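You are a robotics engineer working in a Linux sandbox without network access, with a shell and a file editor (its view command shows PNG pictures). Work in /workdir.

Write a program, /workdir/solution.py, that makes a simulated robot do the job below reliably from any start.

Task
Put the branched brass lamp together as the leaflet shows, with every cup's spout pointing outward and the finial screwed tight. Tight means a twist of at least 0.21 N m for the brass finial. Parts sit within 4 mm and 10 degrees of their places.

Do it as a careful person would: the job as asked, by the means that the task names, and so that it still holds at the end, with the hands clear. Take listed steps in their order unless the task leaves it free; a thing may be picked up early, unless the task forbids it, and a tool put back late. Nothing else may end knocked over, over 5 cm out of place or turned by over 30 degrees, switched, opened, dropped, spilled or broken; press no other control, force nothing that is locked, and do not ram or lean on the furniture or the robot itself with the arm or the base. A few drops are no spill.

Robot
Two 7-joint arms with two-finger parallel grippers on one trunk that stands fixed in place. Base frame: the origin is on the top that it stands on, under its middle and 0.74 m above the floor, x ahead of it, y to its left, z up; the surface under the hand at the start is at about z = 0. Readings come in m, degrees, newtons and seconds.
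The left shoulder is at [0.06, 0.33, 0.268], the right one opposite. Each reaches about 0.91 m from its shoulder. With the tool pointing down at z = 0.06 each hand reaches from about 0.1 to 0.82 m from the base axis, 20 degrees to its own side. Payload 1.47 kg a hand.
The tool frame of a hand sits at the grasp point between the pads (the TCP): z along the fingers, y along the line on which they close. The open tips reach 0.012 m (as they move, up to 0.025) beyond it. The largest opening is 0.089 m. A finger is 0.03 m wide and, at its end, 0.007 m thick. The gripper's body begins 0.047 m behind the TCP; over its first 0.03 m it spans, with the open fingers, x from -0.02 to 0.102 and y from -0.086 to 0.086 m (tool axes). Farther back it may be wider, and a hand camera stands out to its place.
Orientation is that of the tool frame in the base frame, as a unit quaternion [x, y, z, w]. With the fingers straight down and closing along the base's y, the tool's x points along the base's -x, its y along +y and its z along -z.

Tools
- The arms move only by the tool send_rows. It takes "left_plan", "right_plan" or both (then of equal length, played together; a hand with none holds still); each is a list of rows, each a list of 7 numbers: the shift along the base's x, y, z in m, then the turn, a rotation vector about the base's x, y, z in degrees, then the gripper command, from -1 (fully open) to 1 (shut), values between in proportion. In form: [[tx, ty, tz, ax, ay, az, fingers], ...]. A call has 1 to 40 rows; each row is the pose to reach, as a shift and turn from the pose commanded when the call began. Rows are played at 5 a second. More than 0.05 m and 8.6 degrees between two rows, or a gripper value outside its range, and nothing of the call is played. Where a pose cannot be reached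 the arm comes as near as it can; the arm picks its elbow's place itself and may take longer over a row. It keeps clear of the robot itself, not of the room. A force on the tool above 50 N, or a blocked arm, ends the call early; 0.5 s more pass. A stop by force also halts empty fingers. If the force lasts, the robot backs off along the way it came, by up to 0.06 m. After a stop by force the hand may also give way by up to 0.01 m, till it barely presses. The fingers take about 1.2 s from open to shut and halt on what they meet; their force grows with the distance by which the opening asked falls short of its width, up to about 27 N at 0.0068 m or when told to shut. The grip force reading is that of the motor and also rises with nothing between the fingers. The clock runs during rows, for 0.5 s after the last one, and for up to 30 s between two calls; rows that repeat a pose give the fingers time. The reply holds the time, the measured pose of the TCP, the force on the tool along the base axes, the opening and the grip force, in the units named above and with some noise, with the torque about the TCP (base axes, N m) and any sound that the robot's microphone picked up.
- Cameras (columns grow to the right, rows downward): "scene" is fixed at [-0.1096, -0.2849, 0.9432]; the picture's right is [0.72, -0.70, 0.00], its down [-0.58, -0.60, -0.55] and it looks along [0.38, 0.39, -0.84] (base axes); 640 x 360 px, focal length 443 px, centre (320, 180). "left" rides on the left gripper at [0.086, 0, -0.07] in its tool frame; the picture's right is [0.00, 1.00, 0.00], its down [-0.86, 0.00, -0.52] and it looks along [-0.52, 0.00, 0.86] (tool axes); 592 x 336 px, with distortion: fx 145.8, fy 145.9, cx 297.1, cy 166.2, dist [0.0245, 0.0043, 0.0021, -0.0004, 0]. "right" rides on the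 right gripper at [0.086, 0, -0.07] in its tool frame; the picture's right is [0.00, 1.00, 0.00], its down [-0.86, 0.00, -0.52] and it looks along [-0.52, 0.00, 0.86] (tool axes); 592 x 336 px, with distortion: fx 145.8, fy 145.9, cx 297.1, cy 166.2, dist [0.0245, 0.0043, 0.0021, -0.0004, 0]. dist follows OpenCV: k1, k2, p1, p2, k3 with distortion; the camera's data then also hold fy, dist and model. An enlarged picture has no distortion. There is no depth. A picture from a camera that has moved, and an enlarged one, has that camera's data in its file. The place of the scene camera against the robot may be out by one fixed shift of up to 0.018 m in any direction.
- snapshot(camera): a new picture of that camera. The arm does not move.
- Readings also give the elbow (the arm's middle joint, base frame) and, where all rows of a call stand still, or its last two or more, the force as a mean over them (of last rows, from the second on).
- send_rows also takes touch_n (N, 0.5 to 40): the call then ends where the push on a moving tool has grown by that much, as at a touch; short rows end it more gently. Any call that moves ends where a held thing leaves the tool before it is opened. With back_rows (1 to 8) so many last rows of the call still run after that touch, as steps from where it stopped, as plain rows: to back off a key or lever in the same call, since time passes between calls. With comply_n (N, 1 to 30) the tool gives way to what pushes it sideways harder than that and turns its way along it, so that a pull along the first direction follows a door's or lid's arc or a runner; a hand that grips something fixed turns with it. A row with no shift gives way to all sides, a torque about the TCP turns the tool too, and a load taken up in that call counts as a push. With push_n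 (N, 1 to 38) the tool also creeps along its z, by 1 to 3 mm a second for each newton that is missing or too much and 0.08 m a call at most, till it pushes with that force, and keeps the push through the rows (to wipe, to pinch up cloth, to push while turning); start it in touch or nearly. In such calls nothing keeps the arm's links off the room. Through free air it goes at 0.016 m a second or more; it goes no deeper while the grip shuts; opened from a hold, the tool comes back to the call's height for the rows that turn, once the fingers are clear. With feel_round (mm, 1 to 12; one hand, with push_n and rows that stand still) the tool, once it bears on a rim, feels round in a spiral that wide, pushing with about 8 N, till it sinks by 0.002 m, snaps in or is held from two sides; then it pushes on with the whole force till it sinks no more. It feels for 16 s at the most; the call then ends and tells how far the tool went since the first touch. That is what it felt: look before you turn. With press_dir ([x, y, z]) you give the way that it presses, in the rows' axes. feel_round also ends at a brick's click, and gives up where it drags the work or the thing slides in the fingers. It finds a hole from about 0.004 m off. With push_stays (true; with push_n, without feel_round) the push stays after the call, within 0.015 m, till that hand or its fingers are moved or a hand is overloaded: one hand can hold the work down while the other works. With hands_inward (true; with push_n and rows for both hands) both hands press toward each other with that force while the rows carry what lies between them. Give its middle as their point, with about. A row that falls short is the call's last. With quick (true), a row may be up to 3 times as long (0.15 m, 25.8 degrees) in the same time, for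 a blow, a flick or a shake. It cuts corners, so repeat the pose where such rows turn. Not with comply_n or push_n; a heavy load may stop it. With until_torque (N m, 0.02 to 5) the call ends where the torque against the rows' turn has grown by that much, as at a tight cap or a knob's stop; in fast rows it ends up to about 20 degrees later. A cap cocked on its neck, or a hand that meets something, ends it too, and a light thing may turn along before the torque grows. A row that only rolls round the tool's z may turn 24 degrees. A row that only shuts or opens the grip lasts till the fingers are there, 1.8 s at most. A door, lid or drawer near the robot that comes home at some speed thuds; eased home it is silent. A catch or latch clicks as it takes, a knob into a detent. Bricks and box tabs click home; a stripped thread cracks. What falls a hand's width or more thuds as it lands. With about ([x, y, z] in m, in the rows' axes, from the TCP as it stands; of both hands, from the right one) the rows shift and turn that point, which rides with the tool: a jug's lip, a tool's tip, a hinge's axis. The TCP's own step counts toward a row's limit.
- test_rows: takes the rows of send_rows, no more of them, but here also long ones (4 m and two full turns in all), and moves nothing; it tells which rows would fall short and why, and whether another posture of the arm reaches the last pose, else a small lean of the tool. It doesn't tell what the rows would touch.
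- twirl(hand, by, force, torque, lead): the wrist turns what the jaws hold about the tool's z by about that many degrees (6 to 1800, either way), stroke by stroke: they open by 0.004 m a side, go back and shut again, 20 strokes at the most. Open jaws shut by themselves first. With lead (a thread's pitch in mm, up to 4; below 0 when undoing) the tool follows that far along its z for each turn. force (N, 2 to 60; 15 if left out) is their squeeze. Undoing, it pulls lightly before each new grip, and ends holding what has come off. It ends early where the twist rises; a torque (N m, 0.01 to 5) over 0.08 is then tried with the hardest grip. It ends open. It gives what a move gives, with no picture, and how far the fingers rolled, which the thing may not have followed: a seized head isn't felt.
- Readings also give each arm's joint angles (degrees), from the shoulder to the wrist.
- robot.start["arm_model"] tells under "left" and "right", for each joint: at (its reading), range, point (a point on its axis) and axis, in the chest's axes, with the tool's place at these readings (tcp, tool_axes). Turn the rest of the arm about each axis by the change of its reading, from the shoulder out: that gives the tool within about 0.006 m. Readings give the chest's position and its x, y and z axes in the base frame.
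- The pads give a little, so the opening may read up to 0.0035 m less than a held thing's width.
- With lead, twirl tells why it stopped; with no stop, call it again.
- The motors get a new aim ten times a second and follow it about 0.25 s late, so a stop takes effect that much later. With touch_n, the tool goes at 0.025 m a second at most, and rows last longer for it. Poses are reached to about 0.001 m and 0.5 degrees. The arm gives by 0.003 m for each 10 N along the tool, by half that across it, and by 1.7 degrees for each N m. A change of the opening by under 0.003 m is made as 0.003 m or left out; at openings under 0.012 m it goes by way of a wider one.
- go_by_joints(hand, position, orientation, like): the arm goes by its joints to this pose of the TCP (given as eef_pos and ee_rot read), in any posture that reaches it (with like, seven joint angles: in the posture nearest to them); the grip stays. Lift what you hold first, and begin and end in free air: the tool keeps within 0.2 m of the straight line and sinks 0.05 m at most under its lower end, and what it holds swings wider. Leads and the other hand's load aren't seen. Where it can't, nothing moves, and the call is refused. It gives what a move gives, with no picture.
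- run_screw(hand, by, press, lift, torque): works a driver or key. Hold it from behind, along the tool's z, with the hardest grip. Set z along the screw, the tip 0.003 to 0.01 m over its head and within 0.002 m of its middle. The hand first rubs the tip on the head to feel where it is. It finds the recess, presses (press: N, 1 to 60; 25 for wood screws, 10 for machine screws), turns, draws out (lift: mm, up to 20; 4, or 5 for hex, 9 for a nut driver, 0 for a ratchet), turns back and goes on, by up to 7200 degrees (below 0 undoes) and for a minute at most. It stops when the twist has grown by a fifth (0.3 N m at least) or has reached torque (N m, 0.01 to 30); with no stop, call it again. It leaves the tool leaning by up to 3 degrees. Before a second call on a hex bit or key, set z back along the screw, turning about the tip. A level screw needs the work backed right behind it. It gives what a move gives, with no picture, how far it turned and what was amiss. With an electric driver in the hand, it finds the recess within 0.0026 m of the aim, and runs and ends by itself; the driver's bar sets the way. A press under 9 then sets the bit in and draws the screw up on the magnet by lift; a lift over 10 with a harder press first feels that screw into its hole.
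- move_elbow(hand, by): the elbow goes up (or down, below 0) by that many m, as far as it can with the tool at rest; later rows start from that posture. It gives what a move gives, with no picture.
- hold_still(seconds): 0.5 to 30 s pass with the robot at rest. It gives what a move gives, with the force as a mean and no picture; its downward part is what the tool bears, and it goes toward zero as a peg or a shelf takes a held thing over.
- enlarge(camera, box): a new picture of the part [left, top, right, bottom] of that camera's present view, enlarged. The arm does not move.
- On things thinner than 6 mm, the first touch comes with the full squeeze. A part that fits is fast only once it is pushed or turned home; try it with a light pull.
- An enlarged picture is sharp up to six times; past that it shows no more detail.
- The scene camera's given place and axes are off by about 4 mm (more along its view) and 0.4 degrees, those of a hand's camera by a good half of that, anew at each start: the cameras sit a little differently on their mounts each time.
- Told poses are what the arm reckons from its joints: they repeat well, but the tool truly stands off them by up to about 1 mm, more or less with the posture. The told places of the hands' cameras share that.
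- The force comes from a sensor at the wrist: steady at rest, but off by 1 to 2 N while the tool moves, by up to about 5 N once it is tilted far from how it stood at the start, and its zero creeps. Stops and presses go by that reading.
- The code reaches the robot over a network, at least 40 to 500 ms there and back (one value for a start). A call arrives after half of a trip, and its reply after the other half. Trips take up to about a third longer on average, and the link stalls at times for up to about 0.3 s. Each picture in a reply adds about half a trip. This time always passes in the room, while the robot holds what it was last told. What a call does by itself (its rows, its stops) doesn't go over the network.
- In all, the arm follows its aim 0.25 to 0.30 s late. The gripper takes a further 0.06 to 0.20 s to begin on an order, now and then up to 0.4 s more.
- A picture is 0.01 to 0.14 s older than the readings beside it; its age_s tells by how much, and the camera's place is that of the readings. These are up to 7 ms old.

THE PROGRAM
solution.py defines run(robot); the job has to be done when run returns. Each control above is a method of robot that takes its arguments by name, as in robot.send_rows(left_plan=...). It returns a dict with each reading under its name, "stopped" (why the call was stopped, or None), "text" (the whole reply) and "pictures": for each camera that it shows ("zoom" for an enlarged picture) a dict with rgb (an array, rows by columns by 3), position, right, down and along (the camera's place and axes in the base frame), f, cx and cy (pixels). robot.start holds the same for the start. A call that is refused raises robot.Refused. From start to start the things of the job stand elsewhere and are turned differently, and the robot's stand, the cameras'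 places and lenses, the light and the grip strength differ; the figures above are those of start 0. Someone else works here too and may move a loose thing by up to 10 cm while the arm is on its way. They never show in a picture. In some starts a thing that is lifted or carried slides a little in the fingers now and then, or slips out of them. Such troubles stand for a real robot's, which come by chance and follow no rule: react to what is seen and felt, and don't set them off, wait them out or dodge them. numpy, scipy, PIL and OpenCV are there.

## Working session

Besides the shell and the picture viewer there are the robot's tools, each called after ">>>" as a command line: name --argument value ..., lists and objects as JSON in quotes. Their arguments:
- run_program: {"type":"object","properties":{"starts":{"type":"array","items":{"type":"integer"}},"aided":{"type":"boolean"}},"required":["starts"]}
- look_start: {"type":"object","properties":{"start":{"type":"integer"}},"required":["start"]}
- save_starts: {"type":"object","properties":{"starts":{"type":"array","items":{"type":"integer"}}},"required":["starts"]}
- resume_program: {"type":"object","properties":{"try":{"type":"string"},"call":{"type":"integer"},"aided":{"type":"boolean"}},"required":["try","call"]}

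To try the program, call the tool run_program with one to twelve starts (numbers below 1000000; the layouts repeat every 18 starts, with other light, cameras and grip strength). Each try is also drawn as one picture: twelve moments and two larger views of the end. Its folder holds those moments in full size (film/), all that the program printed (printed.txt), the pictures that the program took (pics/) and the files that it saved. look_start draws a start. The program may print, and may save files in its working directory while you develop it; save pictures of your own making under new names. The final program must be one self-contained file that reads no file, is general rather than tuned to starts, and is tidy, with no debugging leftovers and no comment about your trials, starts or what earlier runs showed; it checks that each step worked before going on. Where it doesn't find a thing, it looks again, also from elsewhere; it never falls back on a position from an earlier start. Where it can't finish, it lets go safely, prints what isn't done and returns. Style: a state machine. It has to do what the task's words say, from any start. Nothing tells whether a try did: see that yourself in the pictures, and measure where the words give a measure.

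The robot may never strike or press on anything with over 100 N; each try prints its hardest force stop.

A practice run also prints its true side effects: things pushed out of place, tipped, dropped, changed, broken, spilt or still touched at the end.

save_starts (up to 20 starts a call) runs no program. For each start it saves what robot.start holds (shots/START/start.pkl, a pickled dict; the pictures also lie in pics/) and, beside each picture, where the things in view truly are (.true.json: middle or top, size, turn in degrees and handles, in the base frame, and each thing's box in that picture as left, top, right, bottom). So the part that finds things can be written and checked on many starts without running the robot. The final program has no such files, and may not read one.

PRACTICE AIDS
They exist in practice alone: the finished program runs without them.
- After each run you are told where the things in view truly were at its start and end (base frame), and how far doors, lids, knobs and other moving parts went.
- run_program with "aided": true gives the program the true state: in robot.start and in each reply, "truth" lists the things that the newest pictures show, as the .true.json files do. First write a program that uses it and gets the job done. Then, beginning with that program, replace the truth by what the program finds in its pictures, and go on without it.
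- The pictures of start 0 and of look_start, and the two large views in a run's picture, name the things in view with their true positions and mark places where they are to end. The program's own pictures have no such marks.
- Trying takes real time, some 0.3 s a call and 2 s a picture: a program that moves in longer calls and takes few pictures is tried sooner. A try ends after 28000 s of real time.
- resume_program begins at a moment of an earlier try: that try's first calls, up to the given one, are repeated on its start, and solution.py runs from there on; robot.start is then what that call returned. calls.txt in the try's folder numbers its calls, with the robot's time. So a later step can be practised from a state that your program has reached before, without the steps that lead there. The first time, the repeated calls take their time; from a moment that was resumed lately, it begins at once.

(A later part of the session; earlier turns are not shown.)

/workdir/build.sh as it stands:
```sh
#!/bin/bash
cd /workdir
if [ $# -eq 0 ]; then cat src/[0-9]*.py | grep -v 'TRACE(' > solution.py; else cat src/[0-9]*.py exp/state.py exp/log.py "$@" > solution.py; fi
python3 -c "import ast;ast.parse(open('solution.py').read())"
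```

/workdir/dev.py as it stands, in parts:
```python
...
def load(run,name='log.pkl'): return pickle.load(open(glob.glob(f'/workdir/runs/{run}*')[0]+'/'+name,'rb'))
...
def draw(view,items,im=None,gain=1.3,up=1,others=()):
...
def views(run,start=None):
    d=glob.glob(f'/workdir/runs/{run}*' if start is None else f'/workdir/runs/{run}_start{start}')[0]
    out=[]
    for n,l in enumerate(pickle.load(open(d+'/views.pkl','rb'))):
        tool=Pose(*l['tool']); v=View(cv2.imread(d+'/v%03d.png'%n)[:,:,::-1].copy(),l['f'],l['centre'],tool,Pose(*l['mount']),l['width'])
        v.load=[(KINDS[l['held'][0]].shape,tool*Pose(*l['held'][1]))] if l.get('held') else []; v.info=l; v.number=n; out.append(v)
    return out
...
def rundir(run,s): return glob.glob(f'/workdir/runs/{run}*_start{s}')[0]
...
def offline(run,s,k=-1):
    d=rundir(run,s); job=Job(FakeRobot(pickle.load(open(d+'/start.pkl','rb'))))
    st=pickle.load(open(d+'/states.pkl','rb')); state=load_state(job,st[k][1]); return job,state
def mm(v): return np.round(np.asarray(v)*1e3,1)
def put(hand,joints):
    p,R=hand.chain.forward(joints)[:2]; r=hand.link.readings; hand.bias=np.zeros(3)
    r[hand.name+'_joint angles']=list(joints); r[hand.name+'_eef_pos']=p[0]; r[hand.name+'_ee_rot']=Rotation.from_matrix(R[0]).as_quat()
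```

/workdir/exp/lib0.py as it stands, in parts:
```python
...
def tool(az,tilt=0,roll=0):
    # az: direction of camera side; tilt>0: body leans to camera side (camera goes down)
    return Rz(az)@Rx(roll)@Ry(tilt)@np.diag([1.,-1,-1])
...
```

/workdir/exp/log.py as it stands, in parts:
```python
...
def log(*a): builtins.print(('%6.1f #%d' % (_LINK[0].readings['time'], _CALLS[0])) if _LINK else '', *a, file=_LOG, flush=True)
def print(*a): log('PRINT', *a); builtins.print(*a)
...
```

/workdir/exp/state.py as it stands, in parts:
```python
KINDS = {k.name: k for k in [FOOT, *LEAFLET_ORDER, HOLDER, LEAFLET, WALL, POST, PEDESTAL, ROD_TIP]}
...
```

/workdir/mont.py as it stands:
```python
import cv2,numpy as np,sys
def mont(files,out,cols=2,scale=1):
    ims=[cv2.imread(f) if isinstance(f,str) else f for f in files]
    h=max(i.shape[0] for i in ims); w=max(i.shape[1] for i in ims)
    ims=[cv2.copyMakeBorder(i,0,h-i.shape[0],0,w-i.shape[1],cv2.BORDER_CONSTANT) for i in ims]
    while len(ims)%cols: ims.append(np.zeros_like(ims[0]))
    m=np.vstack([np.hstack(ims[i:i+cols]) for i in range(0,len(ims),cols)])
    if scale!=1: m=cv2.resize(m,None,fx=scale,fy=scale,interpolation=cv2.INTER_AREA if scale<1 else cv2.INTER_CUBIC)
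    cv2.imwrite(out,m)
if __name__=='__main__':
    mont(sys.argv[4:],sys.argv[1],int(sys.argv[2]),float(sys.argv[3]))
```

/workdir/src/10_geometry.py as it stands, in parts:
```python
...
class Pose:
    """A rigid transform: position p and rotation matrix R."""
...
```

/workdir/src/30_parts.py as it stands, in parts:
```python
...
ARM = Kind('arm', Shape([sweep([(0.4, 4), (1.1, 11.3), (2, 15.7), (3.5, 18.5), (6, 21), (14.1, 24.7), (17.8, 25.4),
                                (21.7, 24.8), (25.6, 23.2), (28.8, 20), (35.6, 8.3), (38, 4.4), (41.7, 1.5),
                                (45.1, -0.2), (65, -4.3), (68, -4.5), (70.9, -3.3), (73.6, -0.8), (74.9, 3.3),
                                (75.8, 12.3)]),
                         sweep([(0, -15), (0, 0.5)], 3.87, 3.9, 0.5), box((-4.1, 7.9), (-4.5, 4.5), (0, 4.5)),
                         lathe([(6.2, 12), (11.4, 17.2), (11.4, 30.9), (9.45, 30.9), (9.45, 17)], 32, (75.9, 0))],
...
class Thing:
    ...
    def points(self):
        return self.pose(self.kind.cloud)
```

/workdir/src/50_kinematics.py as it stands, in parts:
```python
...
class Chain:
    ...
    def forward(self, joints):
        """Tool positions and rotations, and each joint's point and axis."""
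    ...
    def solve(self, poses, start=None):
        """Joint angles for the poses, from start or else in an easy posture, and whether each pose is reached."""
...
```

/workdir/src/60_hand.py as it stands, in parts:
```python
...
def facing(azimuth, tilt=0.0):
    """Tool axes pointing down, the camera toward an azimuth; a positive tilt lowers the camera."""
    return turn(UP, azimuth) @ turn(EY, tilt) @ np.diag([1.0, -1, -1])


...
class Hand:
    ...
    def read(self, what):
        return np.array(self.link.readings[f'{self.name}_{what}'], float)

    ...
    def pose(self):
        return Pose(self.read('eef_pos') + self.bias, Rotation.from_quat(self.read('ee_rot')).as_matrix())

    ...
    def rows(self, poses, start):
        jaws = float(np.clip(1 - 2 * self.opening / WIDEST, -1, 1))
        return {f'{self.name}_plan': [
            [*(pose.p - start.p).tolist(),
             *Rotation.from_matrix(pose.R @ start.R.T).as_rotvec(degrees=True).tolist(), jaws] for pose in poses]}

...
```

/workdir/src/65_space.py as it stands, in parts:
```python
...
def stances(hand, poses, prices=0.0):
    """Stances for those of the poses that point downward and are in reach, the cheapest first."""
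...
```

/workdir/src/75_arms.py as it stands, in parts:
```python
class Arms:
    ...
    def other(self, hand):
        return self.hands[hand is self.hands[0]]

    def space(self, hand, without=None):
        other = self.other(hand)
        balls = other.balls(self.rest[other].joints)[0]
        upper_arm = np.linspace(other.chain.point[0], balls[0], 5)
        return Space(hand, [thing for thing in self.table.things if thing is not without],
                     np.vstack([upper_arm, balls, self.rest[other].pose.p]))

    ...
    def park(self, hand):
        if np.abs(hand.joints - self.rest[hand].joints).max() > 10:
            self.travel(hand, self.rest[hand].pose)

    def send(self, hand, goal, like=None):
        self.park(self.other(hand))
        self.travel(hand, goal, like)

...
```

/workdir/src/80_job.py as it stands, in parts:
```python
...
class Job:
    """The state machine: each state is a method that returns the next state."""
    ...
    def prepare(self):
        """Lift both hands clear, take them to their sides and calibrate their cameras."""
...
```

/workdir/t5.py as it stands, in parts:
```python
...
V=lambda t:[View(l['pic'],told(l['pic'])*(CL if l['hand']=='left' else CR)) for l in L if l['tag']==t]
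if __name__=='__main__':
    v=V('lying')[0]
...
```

```bash
cd /workdir && cat > t19.py <<'E'
exec(open('dev.py').read())
def show(run,s,ns,out='m0.png',h=420,cols=3):
    V=views(run,s); ims=[]
    for n in ns:
        v=V[n]; v.load=[]
        im=draw(v,[(KINDS[k].shape,Pose(*p)) for k,p in v.info['fits'] if k in KINDS])
        cv2.putText(im,str(n),(5,20),0,.7,(255,255,255),2)
        k=min(640/im.shape[1],h/im.shape[0]); im=cv2.resize(im,None,fx=k,fy=k,interpolation=cv2.INTER_AREA)
        c=np.zeros((h,640,3),np.uint8); c[:im.shape[0],:im.shape[1]]=im[:h,:640]; ims.append(c)
    while len(ims)%cols: ims.append(ims[0]*0)
    cv2.imwrite(out,np.vstack([np.hstack(ims[i:i+cols]) for i in range(0,len(ims),cols)]))
if __name__=='__main__':
    show(sys.argv[1],sys.argv[2],[int(a) for a in sys.argv[3:]],cols=2)
E
python3 t19.py 013 4 34 36 12 13; grep -E '^ *[0-9]+\.[0-9] #' runs/013_start4/log.txt | sed -n 20,75p | cut -c1-220
```

```text
  97.2 #96    find 0.76 (0.91, 'arm') [ 243.9 -314.5   34.7] tilt 1 yaw -93
  97.2 #96    find 0.73 (0.93, 'arm') [ 174.1 -308.    32.4] tilt 5 yaw -67
  97.2 #96 STATE choose left None 1 cpu 16.6 
  97.2 #96 STATE pick left thick stem 1 cpu 3.3 price 2.1 lean 39 az -60 q [ 35.  23.  -2. 124. -17.  70. -15.] at [368.1 200.9  28.1] tilt 1
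 133.4 #105    fit thick stem [10] found 0.97 n 186 [366.6 202.3  28.9] moved [-1.4  1.4  0.9] [0.4 0.4 0.7]
 133.4 #105    fit tray [10] found 0.95 n 162 [293.2 311.9  12.1] moved [-0.8  2.2 -0.7] [-0.4 -0.1  0.2]
 133.4 #105    fit hub [10] found 0.99 n 201 [380.  297.8  12.8] moved [-2.1  2.9 -0. ] [-0.1  0.1 -0. ]
 143.8 #110    regard thick stem 11 found 0.98 n 118 grip [-0.6  0.1 14.7] moved [-0.6  0.1  0.4] [ 0.6 -0.4  1. ] w 39.4
 143.8 #110 STATE carry left thick stem 1 cpu 0.6 
 150.8 #113 STATE thread left thick stem 1 cpu 0.3 price 1.0 lean 40 az 1 q [ 35.  25.   2. 113.  23.  76.  26.]
 152.3 #116    regard thick stem 12 found 0.93 n 122 grip [ 0.3  0.3 15.7] moved [1.  0.2 1. ] [ 1.7 -1.2 -1.5] w 39.4
 155.3 #119    regard thick stem 13 found 0.97 n 119 grip [ 0.3  0.2 15.5] moved [-0.1 -0.1 -0.2] [ 0.7 -1.  -0.4] w 39.4
 155.3 #119    fit tip of the rod [12, 13] found 0.86 n 181 [309.5  17.9 217.2] moved [-1.6  0.9 -3.4] [-0. -0.  0.]
 161.5 #122    entry off [ -0.3   0.3 190.8] [-0.3 -0.1  0. ] short 0.8 F [-0.3  0.  -4.1] M [-0.01 -0.02 -0.01]
 171.6 #124    call send_rows {'touch_n': 3} [317.9  18.4  75.5] F [0.0, 0.2, -3.8] M [-0.01, -0.04, -0.02] w 0.0394 | row 4: TOUCH 
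 173.0 #125    call send_rows {'touch_n': 3} [317.9  18.5  75.5] F [0.3, 0.2, -3.6] M [0.0, -0.06, -0.02] w 0.0394 | row 3: TOUCH 
 173.0 #125    seated off [-0.4  0.2  3.3] [-0.3 -0.1  0. ] short 0.8 F [ 0.3  0.2 -3.6] M [ 0.   -0.06 -0.02]
 173.0 #125 PRINT thread: the thick stem does not go home
 173.0 #125 STATE recover left thick stem 1 cpu 0.3 
 174.9 #126    call hold_still {'seconds': 1} [ 360.8 -599.1  399.5] F [0.3, 0.2, -0.1] M [-0.04, 0.04, 0.01] w 0.0887 |  
 178.6 #127 STATE carry left thick stem 1 cpu 0.0 
 182.4 #129 STATE thread left thick stem 1 cpu 0.3 price 1.5 lean 37 az -16 q [ 39.  26.   2. 110.  18.  78.  17.]
 183.9 #132    regard thick stem 14 found 0.97 n 121 grip [ 0.2  0.2 15.6] moved [-0.   0.1  0.1] [-0.2 -0.1 -0.2] w 39.4
 187.1 #135    regard thick stem 15 found 0.98 n 122 grip [ 0.3  0.3 15.5] moved [ 0.1  0.  -0.1] [-0.2 -0.1 -0.3] w 39.4
 187.1 #135    fit tip of the rod [14, 15] found 0.82 n 180 [309.7  18.7 220.7] moved [0.2 0.7 0.1] [-0. -0. -0.]
 193.0 #138    call send_rows {'touch_n': 2.5} [319.   16.6 269.1] F [-0.1, 0.0, -4.3] M [-0.01, 0.01, -0.02] w 0.0394 | row 5: TOUCH 
 194.4 #139    call send_rows {'touch_n': 2.5} [318.9  16.6 269. ] F [0.1, -0.2, -4.3] M [0.01, 0.06, -0.03] w 0.0394 | row 2: TOUCH 
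 194.4 #139    entry off [ -0.2  -0.  193.5] [-0.1  0.3  0.2] short 3.4 F [ 0.1 -0.2 -4.3] M [ 0.01  0.06 -0.03]
 204.1 #140    call send_rows {'push_n': 8, 'feel_round': 3, 'press_dir': [0, 0, -1]} [317.6  17.6 189.3] F [-0.1, -0.2, -4.0] M [-0.01, -0.03, -0.03] w 0.0394 |  {'the left tool went since the first touch': [-0.0014, 0.
 204.1 #140    round off [ -1.2   1.  113.7] [-0.1 -0.1 -0.4] short 3.4 F [-0.1 -0.2 -4. ] M [-0.01 -0.03 -0.03]
 211.5 #142    call send_rows {'touch_n': 3} [317.5  17.2  75.6] F [0.1, -0.6, -4.0] M [-0.01, -0.07, -0.04] w 0.0394 | row 5: TOUCH 
 212.9 #143    call send_rows {'touch_n': 3} [317.6  17.6  75.6] F [0.9, -0.5, -3.8] M [0.0, -0.03, -0.03] w 0.0394 | row 2: TOUCH 
 212.9 #143    seated off [-1.3  1.   0.1] [-0.2  0.1 -0.4] short 3.4 F [ 0.9 -0.5 -3.8] M [ 0.   -0.03 -0.03]
 212.9 #143 STATE let_go left thick stem 1 cpu 0.3 
 216.7 #147    fit thick stem [16] found 0.97 n 180 [309.3  19.1  64.9] moved [ 0.9 -0.6 -0.3] [-0.1 -0.4  0.7]
 216.7 #147 STATE choose left thick stem 2 cpu 0.1 
 216.7 #147 STATE pick left hub 2 cpu 6.6 price 4.8 lean 40 az -67 q [ 25.  17.  -2. 135. -29.  62. -22.] at [380.  297.8  12.8] tilt 0
 235.1 #153    fit hub [17] found 0.99 n 249 [380.1 297.   13.9] moved [ 0.1 -0.8  1. ] [0.2 0.1 0.1]
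 235.1 #153    fit tray [17] found 0.95 n 149 [293.  312.1  12.7] moved [-0.2  0.1  0.6] [-0.  -0.  -0.3]
 235.1 #153    fit slim stem [17] found 0.98 n 58 [390.3 386.6  33.7] moved [-1.6  1.7  0.4] [-0.   0.  -0.4]
 235.1 #153    fit arm [17] found 0.88 n 127 [362.1 401.5  12.8] moved [-1.3  0.6  0. ] [0.4 0.  0.9]
 244.7 #158    regard hub 18 found 0.92 n 118 grip [ 8.5 -0.  15.3] moved [ 0.1 -0.  -0.7] [-0.1  0.5  0.1] w 58.1
 244.7 #158 STATE carry left hub 2 cpu 0.8 
 251.8 #161 STATE thread left hub 2 cpu 0.4 price 1.7 lean 40 az -15 q [ 40.  24.   1. 106.  16.  87.  20.]
 253.3 #164    regard hub 19 found 0.91 n 118 grip [ 8.7  0.1 15.1] moved [ 0.2  0.1 -0.1] [-0.1 -0.3 -0. ] w 58.1
 256.4 #167    regard hub 20 found 0.96 n 118 grip [ 8.7  0.1 15.1] moved [-0.  0. -0.] [-0.2 -0.  -0.3] w 58.1
 256.4 #167    fit tip of the rod [19, 20] found 0.86 n 188 [309.4  18.8 220.3] moved [-0.3  0.1 -0.3] [-0. -0.  0.]
 262.6 #170    entry off [ -0.5  -0.1 139.9] [-0.   0.  -0.2] short -0.2 F [-0.3  0.  -4.1] M [-0.02  0.01 -0.03]
 271.3 #172    call send_rows {'touch_n': 3} [311.6  16.8 118.8] F [-0.7, 0.1, -4.7] M [0.01, 0.04, -0.03] w 0.0581 | row 6: TOUCH 
 272.6 #173    call send_rows {'touch_n': 3} [311.4  17.  118.8] F [-0.3, 0.3, -4.1] M [-0.01, 0.02, -0.04] w 0.0581 | row 2: TOUCH 
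 272.6 #173    seated off [-0.9 -0.1  0.3] [-0.   0.  -0.2] short -0.2 F [-0.3  0.3 -4.1] M [-0.01  0.02 -0.04]
 272.6 #173 STATE let_go left hub 2 cpu 0.3 
 276.0 #176    fit hub [21] found 1.00 n 234 [308.5  18.3  99.6] moved [-0.  -0.5 -0.5] [-0.2 -0.2 -0.6]
 276.0 #176 STATE choose left hub 3 cpu 0.1 
 276.0 #176 STATE pick left slim stem 3 cpu 3.6 price 1.4 lean 40 az -1 q [ -6.  25.  -0. 116.  -4.  79.  -5.] at [390.3 386.6  33.7] tilt 0
 290.4 #181    fit slim stem [22] found 0.99 n 147 [391.3 385.7  34.4] moved [ 1.1 -0.9  0.7] [-0.   0.   0.2]
```

View /workdir/m0.png

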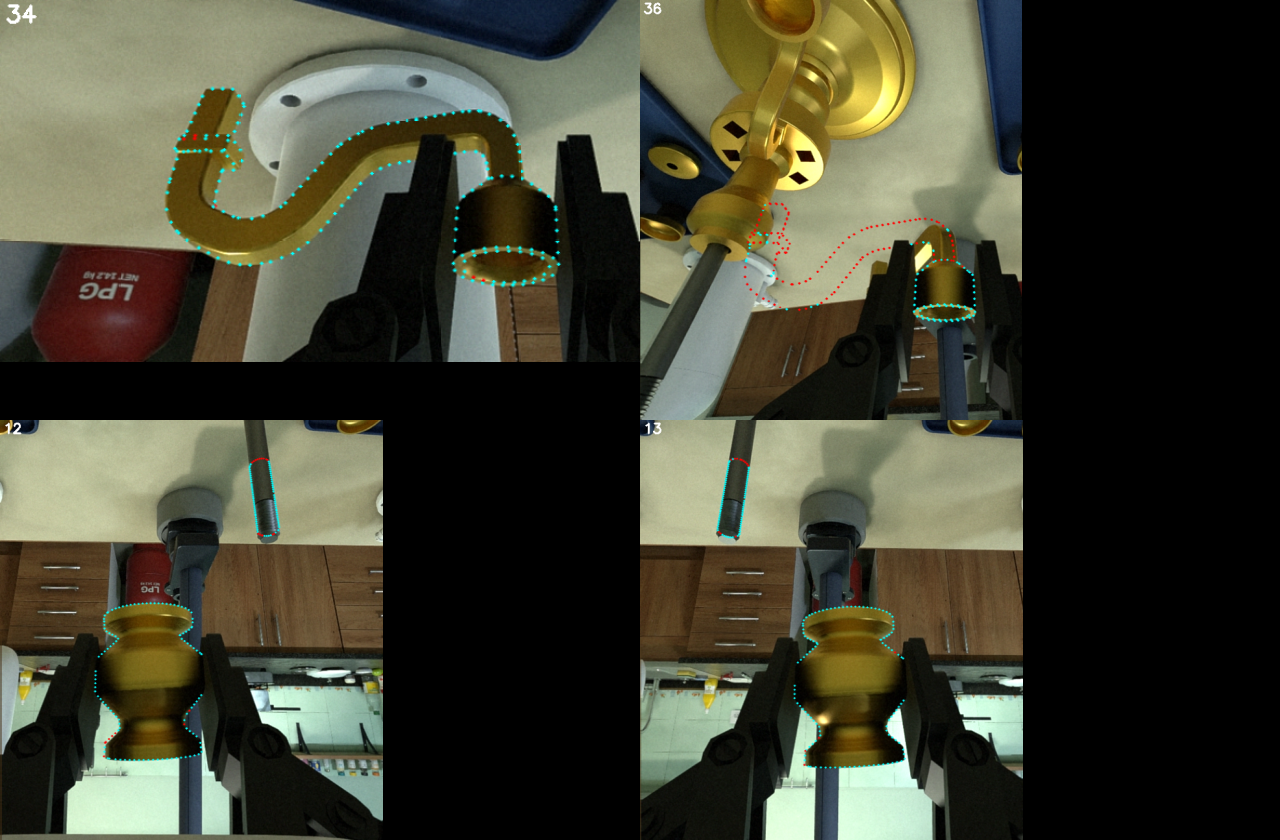

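```bash
cd /workdir && sed -n 236,262p runs/013_start4/calls.txt | cut -c1-330; cat > t20.py <<'E'
exec(open('dev.py').read())
V=views('013',4)
for n in (33,34,35,36): print(n,V[n].info['width'],mm(V[n].tool.p),np.round(V[n].info['joints']))
st=pickle.load(open(rundir('013',4)+'/states.pkl','rb'))
k=[i for i,(c,s) in enumerate(st) if c==252][0]
job,state=offline('013',4,k)
h=job.hand
for hh,e in zip(job.arms.hands,st[k][1]['hands']): put(hh,np.array(e['joints']))
print(np.round(h.joints), mm(h.pose.p))
sp=job.arms.space(h)
path=[]
def glide(goal,*a): 
    j,r=h.chain.solve([goal],[h.joints]); print('glide',mm(goal.p),np.round(j[0]));
    path.extend(np.linspace(h.joints,j[0],10)); put(h,j[0])
def swing_to(j): print('swing',np.round(j)); path.extend(np.linspace(h.joints,j,15)); put(h,j)
h.glide=glide; h.swing_to=swing_to
state()
for q in path:
    p,R=h.chain.forward(q)[:2]; L=(Pose(p[0],R[0])*h.grasp); pts=L(ARM.cloud)
    d,i=sp.tree.query(pts); d2,i2=sp.other.query(pts)
    print(mm(p[0]),'peg',mm(L.p),'things',mm(d.min()),mm(sp.points[i[d.argmin()]]),'other',mm(d2.min()))
E
python3 t20.py
```

```text
236 382.6 s send_rows
237 382.9 s enlarge
238 384.9 s send_rows
239 387.5 s send_rows
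240 390.2 s go_by_joints
241 393.1 s go_by_joints
242 396.1 s go_by_joints
243 397.8 s go_by_joints
244 399.8 s go_by_joints
245 401.6 s go_by_joints
246 404.6 s send_rows
247 405.0 s enlarge
248 406.6 s send_rows
249 410.4 s send_rows
250 412.1 s send_rows
251 414.4 s send_rows
252 414.8 s enlarge
253 417.8 s send_rows
254 419.9 s go_by_joints
255 420.3 s enlarge
256 420.9 s enlarge
257 421.5 s enlarge
258 422.1 s enlarge
259 424.4 s send_rows
260 424.7 s enlarge
261 425.3 s enlarge
262 427.6 s hold_still
33 0.0337 [ 195.1 -324.9  122.2] [68. 39.  7. 83. 19. 51. 84.]
34 0.0228 [ 196.7 -325.3  123.8] [68. 40.  7. 82. 19. 52. 84.]
35 0.0235 [293.9 -78.  312.7] [50. 12.  4. 88. 12. 96. 38.]
36 0.0235 [296.3 -79.4 205.8] [ 50.  14.   5. 102.  11.  80.  36.]
[68. 40.  7. 82. 19. 52. 84.] [ 196.4 -326.4  124.3]
glide [ 196.4 -326.4  312.7] [68. 35.  6. 58. 16. 79. 93.]
swing [53. 12.  1. 88. 12. 96. 38.]
[ 196.4 -326.4  124.3] peg [ 157.  -265.6   79.6] things 43.2 [ 179.8 -266.9   25.6] other 188.3
[ 196.9 -330.7  145. ] peg [ 157.4 -270.   100.4] things 60.2 [ 104.2 -308.2  128.8] other 172.6
[ 197.3 -334.   165.9] peg [ 157.7 -273.2  121.3] things 58.7 [ 104.2 -308.2  128.8] other 158.0
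[ 197.6 -336.1  187. ] peg [ 158.  -275.4  142.3] things 57.7 [ 104.4 -308.2  146.7] other 143.9
[ 197.7 -337.2  208.1] peg [ 158.1 -276.4  163.4] things 57.3 [ 105.8 -310.7  171. ] other 130.7
[ 197.7 -337.2  229.2] peg [ 158.1 -276.4  184.6] things 57.1 [ 105.2 -309.   191.5] other 120.0
[ 197.6 -336.1  250.2] peg [ 158.  -275.3  205.6] things 57.4 [ 104.9 -308.4  211. ] other 112.6
[ 197.3 -333.9  271.2] peg [ 157.8 -273.1  226.6] things 58.2 [ 105.1 -308.8  231.6] other 109.2
[ 197.  -330.7  292. ] peg [ 157.5 -269.9  247.4] things 59.4 [ 104.7 -307.8  249.1] other 109.6
[ 196.4 -326.4  312.7] peg [ 157.  -265.6  267.9] things 60.8 [ 104.7 -307.8  299.9] other 111.0
[ 196.4 -326.4  312.7] peg [ 157.  -265.6  267.9] things 60.8 [ 104.7 -307.8  299.9] other 111.0
[ 207.3 -311.1  312.4] peg [ 171.7 -247.9  267.8] things 75.7 [ 109.3 -322.   305.8] other 128.8
[ 217.7 -295.3  312.2] peg [ 185.9 -229.9  267.9] things 88.3 [ 109.3 -322.   305.8] other 141.0
[ 227.6 -279.   312. ] peg [ 199.6 -211.6  268.2] things 102.0 [ 107.8 -315.9  299.7] other 154.3
[ 237.  -262.3  311.9] peg [ 212.6 -193.1  268.6] things 116.5 [ 106.4 -311.8  307.7] other 168.6
[ 245.8 -245.2  311.8] peg [ 225.  -174.4  269.3] things 131.7 [ 105.  -308.4  307.6] other 183.5
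[ 253.9 -227.7  311.8] peg [ 236.8 -155.5  270. ] things 147.1 [ 104.7 -307.8  299.9] other 198.9
[ 261.4 -209.8  311.8] peg [ 247.8 -136.4  270.9] things 159.0 [305.3  14.5 233.6] other 214.5
[ 268.3 -191.7  311.8] peg [ 258.1 -117.3  271.7] things 137.9 [305.3  14.5 233.6] other 230.5
[ 274.4 -173.3  311.9] peg [267.5 -98.1 272.6] things 117.2 [305.3  14.5 233.6] other 246.7
[ 279.8 -154.7  312. ] peg [276.2 -78.9 273.5] things 97.0 [304.4  15.  235. ] other 262.8
[ 284.4 -136.   312.1] peg [283.9 -59.7 274.3] things 77.5 [304.4  15.  235. ] other 279.0
[ 288.3 -117.1  312.3] peg [290.8 -40.6 275. ] things 59.0 [304.4  15.  235. ] other 295.1
[291.4 -98.1 312.5] peg [296.8 -21.5 275.6] things 42.4 [304.4  15.  235. ] other 311.1
[293.6 -79.1 312.7] peg [301.8  -2.7 276. ] things 29.8 [304.4  15.  235. ] other 327.0
```

```bash
cd /workdir && for s in 13 14 10; do echo == $s; grep -E '^ *[0-9]+\.[0-9] #' runs/013_start$s/log.txt | grep -B5 -A2 'PRINT' | cut -c1-420 | head -48; done
```

```text
== 13
 129.3 #119    fit tip of the rod [12, 13] found 0.81 n 182 [257.5  38.3 216.7] moved [-1.  -0.1 -3. ] [-0. -0. -0.]
 134.6 #122    entry off [ -0.1  -0.1 189.6] [-0.1  0.1  0.3] short -0.4 F [-0.1  0.2 -3. ] M [ 0.02 -0.11  0.01]
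 144.4 #124    call send_rows {'touch_n': 3} [264.9  38.   74.1] F [-0.3, 0.2, -2.8] M [0.02, -0.13, 0.03] w 0.0396 | row 3: TOUCH 
 145.7 #125    call send_rows {'touch_n': 3} [264.6  38.   74.1] F [-0.1, 0.2, -2.5] M [0.04, -0.13, 0.01] w 0.0396 | row 3: TOUCH 
 145.7 #125    seated off [-0.2  0.4  3.5] [-0.1  0.   0.3] short -0.4 F [-0.1  0.2 -2.5] M [ 0.04 -0.13  0.01]
 145.7 #125 PRINT thread: the thick stem does not go home
 145.7 #125 STATE recover left thick stem 1 cpu 0.3 
 147.4 #126    call hold_still {'seconds': 1} [ 360.1 -598.9  399.9] F [0.0, 0.1, 0.4] M [-0.01, 0.02, 0.01] w 0.0888 |  
--
 603.6 #437    seated off [ 0.2  0.3 -0.9] [ 0.1 -0.2 -0.2] short 0.1 F [0.9 0.1 2.6] M [0.01 0.08 0.02]
 603.6 #437 STATE let_go right cup 10 cpu 0.3 
 607.2 #440    fit cup [68] found 0.97 n 202 [345.9  88.8 140.3] moved [1.5 1.4 0.4] [-0.3  0.4 -0.5]
 607.2 #440 STATE choose right cup 11 cpu 0.1 
 607.2 #440 STATE pick left cup 11 cpu 0.4 price 0.2 lean 10 az -45 q [ 71.  30.   1. 105.   5.  53.  24.] at [ 208.6 -172.6   20.3] tilt 0
 626.6 #449 PRINT pick: the left hand did not get there: None
 626.6 #449 STATE recover left cup 11 cpu 0.2 
 628.4 #450    call hold_still {'seconds': 1} [ 360.4 -599.4  400.1] F [0.2, 0.1, 0.5] M [-0.02, 0.03, 0.02] w 0.0522 |  
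--
 751.1 #541 STATE pick right cup 14 cpu 0.9 price 0.6 lean 10 az -15 q [71. 44.  3. 85. 10. 52. 82.] at [210.4 285.7  19.1] tilt 0
 761.4 #546    fit cup [87] found 0.96 n 187 [207.7 285.4  20.2] moved [-2.7 -0.3  1.1] [0.1 0.2 0.1]
 761.4 #546    fit tray [87] found 0.87 n 159 [298.8 320.6  13.9] moved [-1.6 -0.3  1.2] [0.  0.2 0. ]
 769.2 #551    regard cup 88 found 0.93 n 200 grip [-0.2  0.1 15.4] moved [-0.5  0.1 -0.1] [-0.4 -0.6 -0.8] w 40.0
 769.2 #551 STATE carry right cup 14 cpu 0.5 
 771.6 #552 PRINT carry: the right hand did not get there: None
 771.6 #552 STATE recover right cup 14 cpu 0.8 
 773.5 #553    call hold_still {'seconds': 1} [206.3 284.8 167. ] F [0.3, 0.0, -0.5] M [-0.01, 0.04, 0.02] w 0.04 |  
 774.4 #554 STATE carry right cup 14 cpu 0.0 
 776.1 #555 PRINT carry: the right hand did not get there: None
 776.1 #555 STATE recover right cup 14 cpu 0.8 
 777.8 #556    call hold_still {'seconds': 1} [206.2 285.  167.7] F [0.3, -0.1, -0.3] M [0.02, 0.04, 0.02] w 0.04 |  
 778.8 #557 STATE carry right cup 14 cpu 0.0 
 780.5 #558 PRINT carry: the right hand did not get there: None
 780.5 #558 STATE recover right cup 14 cpu 0.8 
 782.2 #559    call hold_still {'seconds': 1} [206.2 285.  167.7] F [0.3, 0.0, -0.4] M [0.01, 0.03, 0.01] w 0.04 |  
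 783.1 #560 STATE carry right cup 14 cpu 0.0 
 784.9 #561 PRINT carry: the right hand did not get there: None
 784.9 #561 STATE recover right cup 14 cpu 0.8 
 786.5 #562    call hold_still {'seconds': 1} [206.2 285.  167.7] F [0.3, -0.1, -0.3] M [0.02, 0.03, 0.01] w 0.04 |  
 787.5 #563 STATE carry right cup 14 cpu 0.0 
 789.2 #564 PRINT carry: the right hand did not get there: None
== 14
 464.9 #343 STATE pick right arm 8 cpu 1.4 price 1.2 lean -0 az -150 q [  82.   19.    2.  127.    8.   28. -133.] at [ 85.5 199.8  18.3] tilt 7
 475.2 #350    fit arm [53] found 0.97 n 174 [ 86.2 200.7  17.2] moved [ 0.7  0.8 -1.1] [0.7 0.2 0.3]
 475.2 #350    fit tray [53] found 0.96 n 25 [300.9 320.8  13.1] moved [3.  1.2 0.1] [-0.   0.  -0.1]
 482.8 #355    regard arm 54 found 0.95 n 180 grip [-0.4  0.1 14.7] moved [ 0.1  0.1 -1.5] [ 0.4 -0.1  0.1] w 22.7
 482.8 #355 STATE carry right arm 8 cpu 0.4 
 485.4 #356 PRINT carry: the right hand did not get there: None
 485.4 #356 STATE recover right arm 8 cpu 0.3 
 487.0 #357    call hold_still {'seconds': 1} [108.  161.7 236.1] F [0.2, 0.0, -1.7] M [0.01, 0.0, 0.01] w 0.0227 |  
 488.3 #358 STATE carry right arm 8 cpu 0.0 
 489.6 #359 PRINT carry: the right hand did not get there: None
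 489.6 #359 STATE recover right arm 8 cpu 0.3 
 491.3 #360    call hold_still {'seconds': 1} [108.8 160.6 244.1] F [0.0, 0.1, -2.2] M [0.0, -0.02, 0.0] w 0.0227 |  
 492.4 #361 STATE carry right arm 8 cpu 0.0 
 493.6 #362 PRINT carry: the right hand did not get there: None
 493.6 #362 STATE recover right arm 8 cpu 0.3 
 495.3 #363    call hold_still {'seconds': 1} [109.1 160.5 249.2] F [0.1, -0.3, -1.8] M [0.06, -0.01, 0.0] w 0.0227 |  
 496.2 #364 STATE carry right arm 8 cpu 0.0 
 497.5 #365 PRINT carry: the right hand did not get there: None
 497.5 #365 STATE recover right arm 8 cpu 0.3 
 499.2 #366    call hold_still {'seconds': 1} [109.  160.5 249.2] F [0.0, -0.3, -1.8] M [0.06, -0.02, 0.0] w 0.0227 |  
 500.1 #367 STATE carry right arm 8 cpu 0.0 
 501.3 #368 PRINT carry: the right hand did not get there: None
== 10
 187.5 #158 STATE pick left slim stem 3 cpu 4.4 price 1.5 lean 40 az -0 q [-18.  28.  -1. 112. -12.  79. -13.] at [380.9 497.6  34. ] tilt 0
 202.1 #164    fit slim stem [20] found 1.00 n 148 [380.4 497.6  34. ] moved [-0.5 -0.   0. ] [-0.1  0.   0.1]
 202.1 #164    fit tray [20] found 0.86 n 151 [296.5 407.4  12.8] moved [-0.3 -0.5 -0.1] [-0.  -0.1 -0.1]
 202.1 #164    fit arm [20] found 0.91 n 137 [370.7 548.7  24.1] moved [-0.9 -0.1  0.6] [1.2 0.1 0.2]
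 209.7 #168    call send_rows {} [396. 498. 116.] F [-1.4, -0.6, 0.7] M [0.09, -0.26, -0.13] w 0.0 | row 7: the held thing left the tool 
 209.7 #168 PRINT pick: the slim stem slipped
 209.7 #168 STATE recover left slim stem 3 cpu 0.7 
 211.4 #169    call hold_still {'seconds': 1} [ 360.5 -599.   400. ] F [0.1, 0.4, -0.2] M [-0.03, -0.01, 0.0] w 0.0888 |  
--
 523.3 #431    fit arm [58] found 0.96 n 171 [145.7 521.   11. ] moved [ 2.8 -2.5  0.6] [-2.1  1.  -0.9]
 523.3 #431    fit tray [58] found 0.93 n 162 [298.3 405.5  12.5] moved [ 1.7 -1.8  0.4] [-0.2 -0.1  0. ]
 532.4 #436    regard arm 59 found 0.95 n 164 grip [ 7.8  0.2 19.9] moved [-0.3  0.2  1.1] [-0.5  0.5 -0.5] w 22.4
 532.4 #436 STATE carry left arm 8 cpu 0.6 
 532.4 #436 STATE set_down left arm 8 cpu 0.0 
 541.2 #440 PRINT set_down: go_by_joints was refused: it found no way there; nothing moved
 541.2 #440 STATE recover left arm 8 cpu 1.6 
 543.0 #441    call hold_still {'seconds': 1} [ 360.5 -598.9  399.8] F [-0.3, 0.3, -0.5] M [-0.03, -0.06, 0.0] w 0.034 |  
 547.3 #442 STATE carry left arm 8 cpu 0.0 
 547.3 #442 STATE set_down left arm 8 cpu 0.0 
 555.4 #445 PRINT set_down: the left hand did not get there: None
 555.4 #445 STATE recover left arm 8 cpu 0.6 
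 557.0 #446    call hold_still {'seconds': 1} [ 360.5 -598.9  399.8] F [-0.3, 0.2, -0.6] M [-0.02, -0.06, 0.01] w 0.034 |  
 557.0 #446 STATE carry left arm 8 cpu 0.0 
 557.0 #446 STATE set_down left arm 8 cpu 0.0 
 562.8 #449 PRINT set_down: the left hand did not get there: None
 562.8 #449 STATE recover left arm 8 cpu 0.6 
 564.5 #450    call hold_still {'seconds': 1} [ 360.5 -598.9  399.8] F [-0.4, 0.2, -0.5] M [-0.02, -0.07, 0.0] w 0.034 |  
 564.5 #450 STATE carry left arm 8 cpu 0.0 
 564.5 #450 STATE set_down left arm 8 cpu 0.0 
 570.0 #453 PRINT set_down: the left hand did not get there: None
 570.0 #453 STATE recover left arm 8 cpu 0.5 
 571.6 #454    call hold_still {'seconds': 1} [ 360.5 -598.9  399.8] F [-0.3, 0.1, -0.5] M [-0.01, -0.06, 0.0] w 0.034 |  
 571.6 #454 STATE carry left arm 8 cpu 0.0 
 571.6 #454 STATE set_down left arm 8 cpu 0.0 
 577.3 #457 PRINT set_down: the left hand did not get there: None
```

```bash
cd /workdir && cat > exp/e8.py <<'E'
def run(robot):
    job = Job(robot); job.prepare()
    arms = job.arms; L, R = arms.hands
    arms.park(L); arms.park(R)
    def test(hand, poses):
        r = hand.link('test_rows', **hand.rows(poses, hand.pose))
        log('TEST', mm(hand.pose.p), np.round(hand.joints), '->', mm(poses[-1].p), {k: v for k, v in r.items() if k not in ('pictures', 'truth')})
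    arms.send(R, Pose([0.206, 0.2, 0.3], facing(-15, 10)))
    test(R, [Pose([0.206, 0.285, z], facing(-15, 10)) for z in np.arange(0.04, 0.4, 0.02)])
    test(R, [Pose([0.108, 0.16, z], facing(-150, 0)) for z in np.arange(0.04, 0.4, 0.02)])
    test(R, [Pose([0.085, 0.2, z], facing(-150, 0)) for z in np.arange(0.04, 0.4, 0.02)])
    arms.send(L, Pose([0.25, -0.1, 0.3], facing(-45, 10)))
    test(L, [Pose([0.208, -0.172, z], facing(-45, 10)) for z in np.arange(0.04, 0.4, 0.02)])
    test(L, [Pose([0.07, -0.17, z], facing(0, 10)) for z in np.arange(0.04, 0.4, 0.02)])
E
./build.sh exp/e8.py
```

```text
(no output)
```

>>> run_program --starts '[13]' --aided true

```text
start 13: the program ran to its end; ended at 58 s after 31 calls; force stops 0; side effects: none; picture: runs/014_start13/film.png
truly, at the start (base frame, m): brass lamp foot middle [0.257, 0.038, 0.118], turned -88.0 degrees; thick brass stem middle [0.385, 0.22, 0.029], turned -90.0 degrees; brass hub middle [0.388, 0.315, 0.014], turned -90.0 degrees; slim brass stem middle [0.388, 0.405, 0.034], turned -90.0 degrees; wide brass ring middle [0.28, 0.212, 0.011], turned -90.0 degrees; brass oil dish middle [0.372, -0.2, 0.016], turned -90.0 degrees; small brass bead middle [0.388, -0.305, 0.012], turned -90.0 degrees; lamp arm middle [0.208, -0.442, 0.019], turned -41.0 degrees; oil cup middle [0.21, -0.245, 0.02], turned 0.0 degrees; lamp arm middle [0.304, -0.102, 0.018], turned -165.0 degrees; oil cup middle [0.21, -0.172, 0.02], turned 0.0 degrees; lamp arm middle [0.282, -0.394, 0.027], turned -90.0 degrees; oil cup middle [0.277, -0.21, 0.02], turned 0.0 degrees; lamp arm middle [0.34, 0.156, 0.018], turned -165.0 degrees; oil cup middle [0.21, 0.285, 0.02], turned 0.0 degrees; lamp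 arm middle [0.253, 0.394, 0.025], turned -107.0 degrees
truly, at the end (base frame, m): brass lamp foot middle [0.257, 0.038, 0.118], turned -88.0 degrees; thick brass stem middle [0.385, 0.22, 0.029], turned -90.0 degrees; brass hub middle [0.388, 0.315, 0.014], turned -90.0 degrees; slim brass stem middle [0.388, 0.405, 0.034], turned -90.0 degrees; wide brass ring middle [0.28, 0.212, 0.011], turned -90.0 degrees; brass oil dish middle [0.372, -0.2, 0.016], turned -90.0 degrees; small brass bead middle [0.388, -0.305, 0.012], turned -90.0 degrees; lamp arm middle [0.208, -0.442, 0.019], turned -41.0 degrees; oil cup middle [0.21, -0.245, 0.02], turned 0.0 degrees; lamp arm middle [0.304, -0.102, 0.018], turned -165.0 degrees; oil cup middle [0.21, -0.172, 0.02], turned 0.0 degrees; lamp arm middle [0.282, -0.394, 0.027], turned -90.0 degrees; oil cup middle [0.277, -0.21, 0.02], turned 0.0 degrees; lamp arm middle [0.34, 0.156, 0.018], turned -165.0 degrees; oil cup middle [0.21, 0.285, 0.02], turned 0.0 degrees; lamp arm middle [0.253, 0.394, 0.025], turned -107.0 degrees
```

```bash
cd /workdir && cat runs/014_start13/log.txt | cut -c1-1500
```

```text
  39.9 #19 TEST [205.2 200.9 300.5] [68. 15.  3. 87. 10. 79. 84.] -> [206. 285. 380.] {'stopped': None, 'text': 'right hand would fall short: row 7, 8, 9, 10, 11, 12, 13, 14, 15, 16, 17, 18 (row 7: the arm would meet the other arm; short by 0.005 m and 0.0 degrees; no clear posture reaches the last pose from here; it does with the tool turned by [14.0, -4.0, -3.0] degrees about the base axes)', 'right hand would fall short': 'row 7, 8, 9, 10, 11, 12, 13, 14, 15, 16, 17, 18 (row 7: the arm would meet the other arm; short by 0.005 m and 0.0 degrees; no clear posture reaches the last pose from here; it does with the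 tool turned by [14.0, -4.0, -3.0] degrees about the base axes)'}
  39.9 #20 TEST [205.2 200.9 300.5] [68. 15.  3. 87. 10. 79. 84.] -> [108. 160. 380.] {'stopped': None, 'text': 'right hand would fall short: row 1, 2, 3, 4, 5, 6, 7, 8, 9, 10, 11, 12, 13, 14, 15, 16, 17, 18 (row 1: the arm would meet the other arm; short by 0.213 m and 103.0 degrees; no clear posture reaches the last pose from here)', 'right hand would fall short': 'row 1, 2, 3, 4, 5, 6, 7, 8, 9, 10, 11, 12, 13, 14, 15, 16, 17, 18 (row 1: the arm would meet the other arm; short by 0.213 m and 103.0 degrees; no clear posture reaches the last pose from here)'}
  39.9 #21 TEST [205.2 200.9 300.5] [68. 15.  3. 87. 10. 79. 84.] -> [ 85. 200. 380.] {'stopped': None, 'text': 'right hand would fall short: row 1, 2, 3, 4, 5, 6, 7, 8, 9, 10, 11, 12, 13, 14, 15, 16, 17, 18 (row 1: the arm would meet the other arm; short by 0.233 m and 110.0 degrees; no clear posture reaches the last pose from here)', 'right hand would fall short': 'row 1, 2, 3, 4, 5, 6, 7, 8, 9, 10, 11, 12, 13, 14, 15, 16, 17, 18 (row 1: the arm would meet the other arm; short by 0.233 m and 110.0 degrees; no clear posture reaches the last pose from here)'}
  57.0 #30 TEST [250.4 -99.9 298.8] [62.  6.  3. 96.  3. 87. 19.] -> [ 208. -172.  380.] {'stopped': None, 'text': 'left hand would fall short: row 8, 9, 10, 11, 12, 13, 14, 15, 16, 17, 18 (row 8: the arm would meet the other arm; short by 0.017 m and 0.0 degrees; another posture of the arm reaches the last pose)', 'left hand would fall short': 'row 8, 9, 10, 11, 12, 13, 14, 15, 16, 17, 18 (row 8: the arm would meet the other arm; short by 0.017 m and 0.0 degrees; another posture of the arm reaches the last pose)'}
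  57.0 #31 TEST [250.4 -99.9 298.8] [62.  6.  3. 96.  3. 87. 19.] -> [  70. -170.  380.] {'stopped': None, 'text': 'left hand would fall short: row 1, 2, 3, 4, 5, 6, 7, 8, 9, 10, 11, 12, 13, 14, 15, 16, 17, 18 (row 1: the arm would meet the other arm; short by 0.068 m and 9.0 degrees; no clear posture reaches the last pose from here)', 'left hand would fall short': 'row 1, 2, 3, 4, 5, 6, 7, 8, 9, 10, 11, 12, 13, 14, 15, 16, 17, 18 (row 1: the arm would meet the other arm; short by 0.068 m and 9.0 degrees; no clear posture reaches the last pose from here)'}
```

```bash
cd /workdir && ls runs/007_start5 | head -30; cat runs/007_start5/printed.txt | head -40 | cut -c1-200; head -30 runs/007_start5/calls.txt; cat > t20.py <<'E'
exec(open('dev.py').read())
job,state=offline('013',4,1)
for h in job.arms.hands:
  for p in [(0.12,0.86,0.38),(0.06,0.8,0.36),(0.1,0.8,0.3)]:
    s=stances(h,[Pose([p[0],p[1]*h.side,p[2]],facing(85*h.side))])[0]
    print(h.name,p,np.round(s.joints)); print(mm(h.chain.forward(s.joints)[2][0]))
E
python3 t20.py
```

```text
calls.txt
film
film.png
log.pkl
log.txt
pics
printed.txt
solution.py
1 1.6 s send_rows
2 4.0 s send_rows
3 9.8 s go_by_joints
4 11.9 s go_by_joints
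5 13.5 s send_rows
6 13.6 s enlarge
7 15.1 s send_rows
8 16.1 s send_rows
9 18.0 s send_rows
10 19.4 s send_rows
11 21.9 s send_rows
12 23.4 s hold_still
13 23.6 s enlarge
14 28.5 s go_by_joints
15 29.5 s send_rows
16 29.6 s enlarge
17 30.7 s send_rows
18 30.8 s enlarge
19 32.1 s send_rows
20 36.9 s go_by_joints
21 38.8 s send_rows
22 41.0 s send_rows
23 42.2 s send_rows
24 44.2 s send_rows
25 45.4 s go_by_joints
26 47.0 s send_rows
27 47.1 s enlarge
28 48.4 s send_rows
29 49.4 s send_rows
30 51.3 s send_rows
left (0.12, 0.86, 0.38) [-84.  13.   0.  76.  -0.  91.   1.]
[[ 59.7 330.  268. ]
 [ 59.7 330.  268. ]
 [ 67.1 395.2 553.6]
 [ 72.8 446.  541.8]
 [111.3 784.5 626.8]
 [111.3 784.5 626.8]
 [119.9 860.  529.8]]
left (0.06, 0.8, 0.36) [-90.  -1.  -0.  97.  -0.  85.  -5.]
[[ 59.7 330.  268. ]
 [ 59.7 330.  268. ]
 [ 59.7 323.3 561. ]
 [ 59.7 375.7 562.1]
 [ 59.8 724.  606.8]
 [ 59.8 724.  606.8]
 [ 59.9 800.  509.8]]
left (0.1, 0.8, 0.3) [-85.  -1.   0. 107.  -0.  75.  -0.]
[[ 59.7 330.  268. ]
 [ 59.7 330.  268. ]
 [ 59.  322.5 561. ]
 [ 63.5 374.8 562.2]
 [ 93.4 724.3 546.8]
 [ 93.4 724.3 546.8]
 [ 99.9 800.  449.8]]
right (0.12, 0.86, 0.38) [-84.  13.  -0.  76.   0.  91.   1.]
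[[  59.9 -330.   268. ]
 [  59.9 -330.   268. ]
 [  67.3 -395.   553.6]
 [  73.1 -445.8  542. ]
 [ 111.5 -784.4  626.7]
 [ 111.5 -784.4  626.7]
 [ 120.1 -860.   529.8]]
right (0.06, 0.8, 0.36) [-90.  -1.  -0.  97.   0.  85.  -5.]
[[  59.9 -330.   268. ]
 [  59.9 -330.   268. ]
 [  59.9 -323.2  560.9]
 [  60.  -375.6  562.2]
 [  60.1 -723.9  606.7]
 [  60.1 -723.9  606.7]
 [  60.1 -800.   509.8]]
right (0.1, 0.8, 0.3) [-85.  -1.  -0. 107.   0.  75.  -0.]
[[  59.9 -330.   268. ]
 [  59.9 -330.   268. ]
 [  59.3 -322.4  560.9]
 [  63.8 -374.7  562.3]
 [  93.6 -724.2  546.7]
 [  93.6 -724.2  546.7]
 [ 100.1 -800.   449.8]]
```

```bash
cd /workdir && python3 -c "
import cv2,numpy as np,glob
a=[cv2.imread(f'runs/013_start9/v00{i}.png') for i in (2,3,6,7)]
print([x.shape for x in a])
a=[cv2.resize(x,(800,int(800*x.shape[0]/x.shape[1]))) for x in a]
h=max(x.shape[0] for x in a); a=[np.vstack([x,np.zeros((h-x.shape[0],800,3),np.uint8)]) for x in a]
cv2.imwrite('m0.png',np.vstack([np.hstack(a[:2]),np.hstack(a[2:])]))"
```

```text
[(970, 1689, 3), (639, 2014, 3), (948, 1646, 3), (640, 2014, 3)]
```

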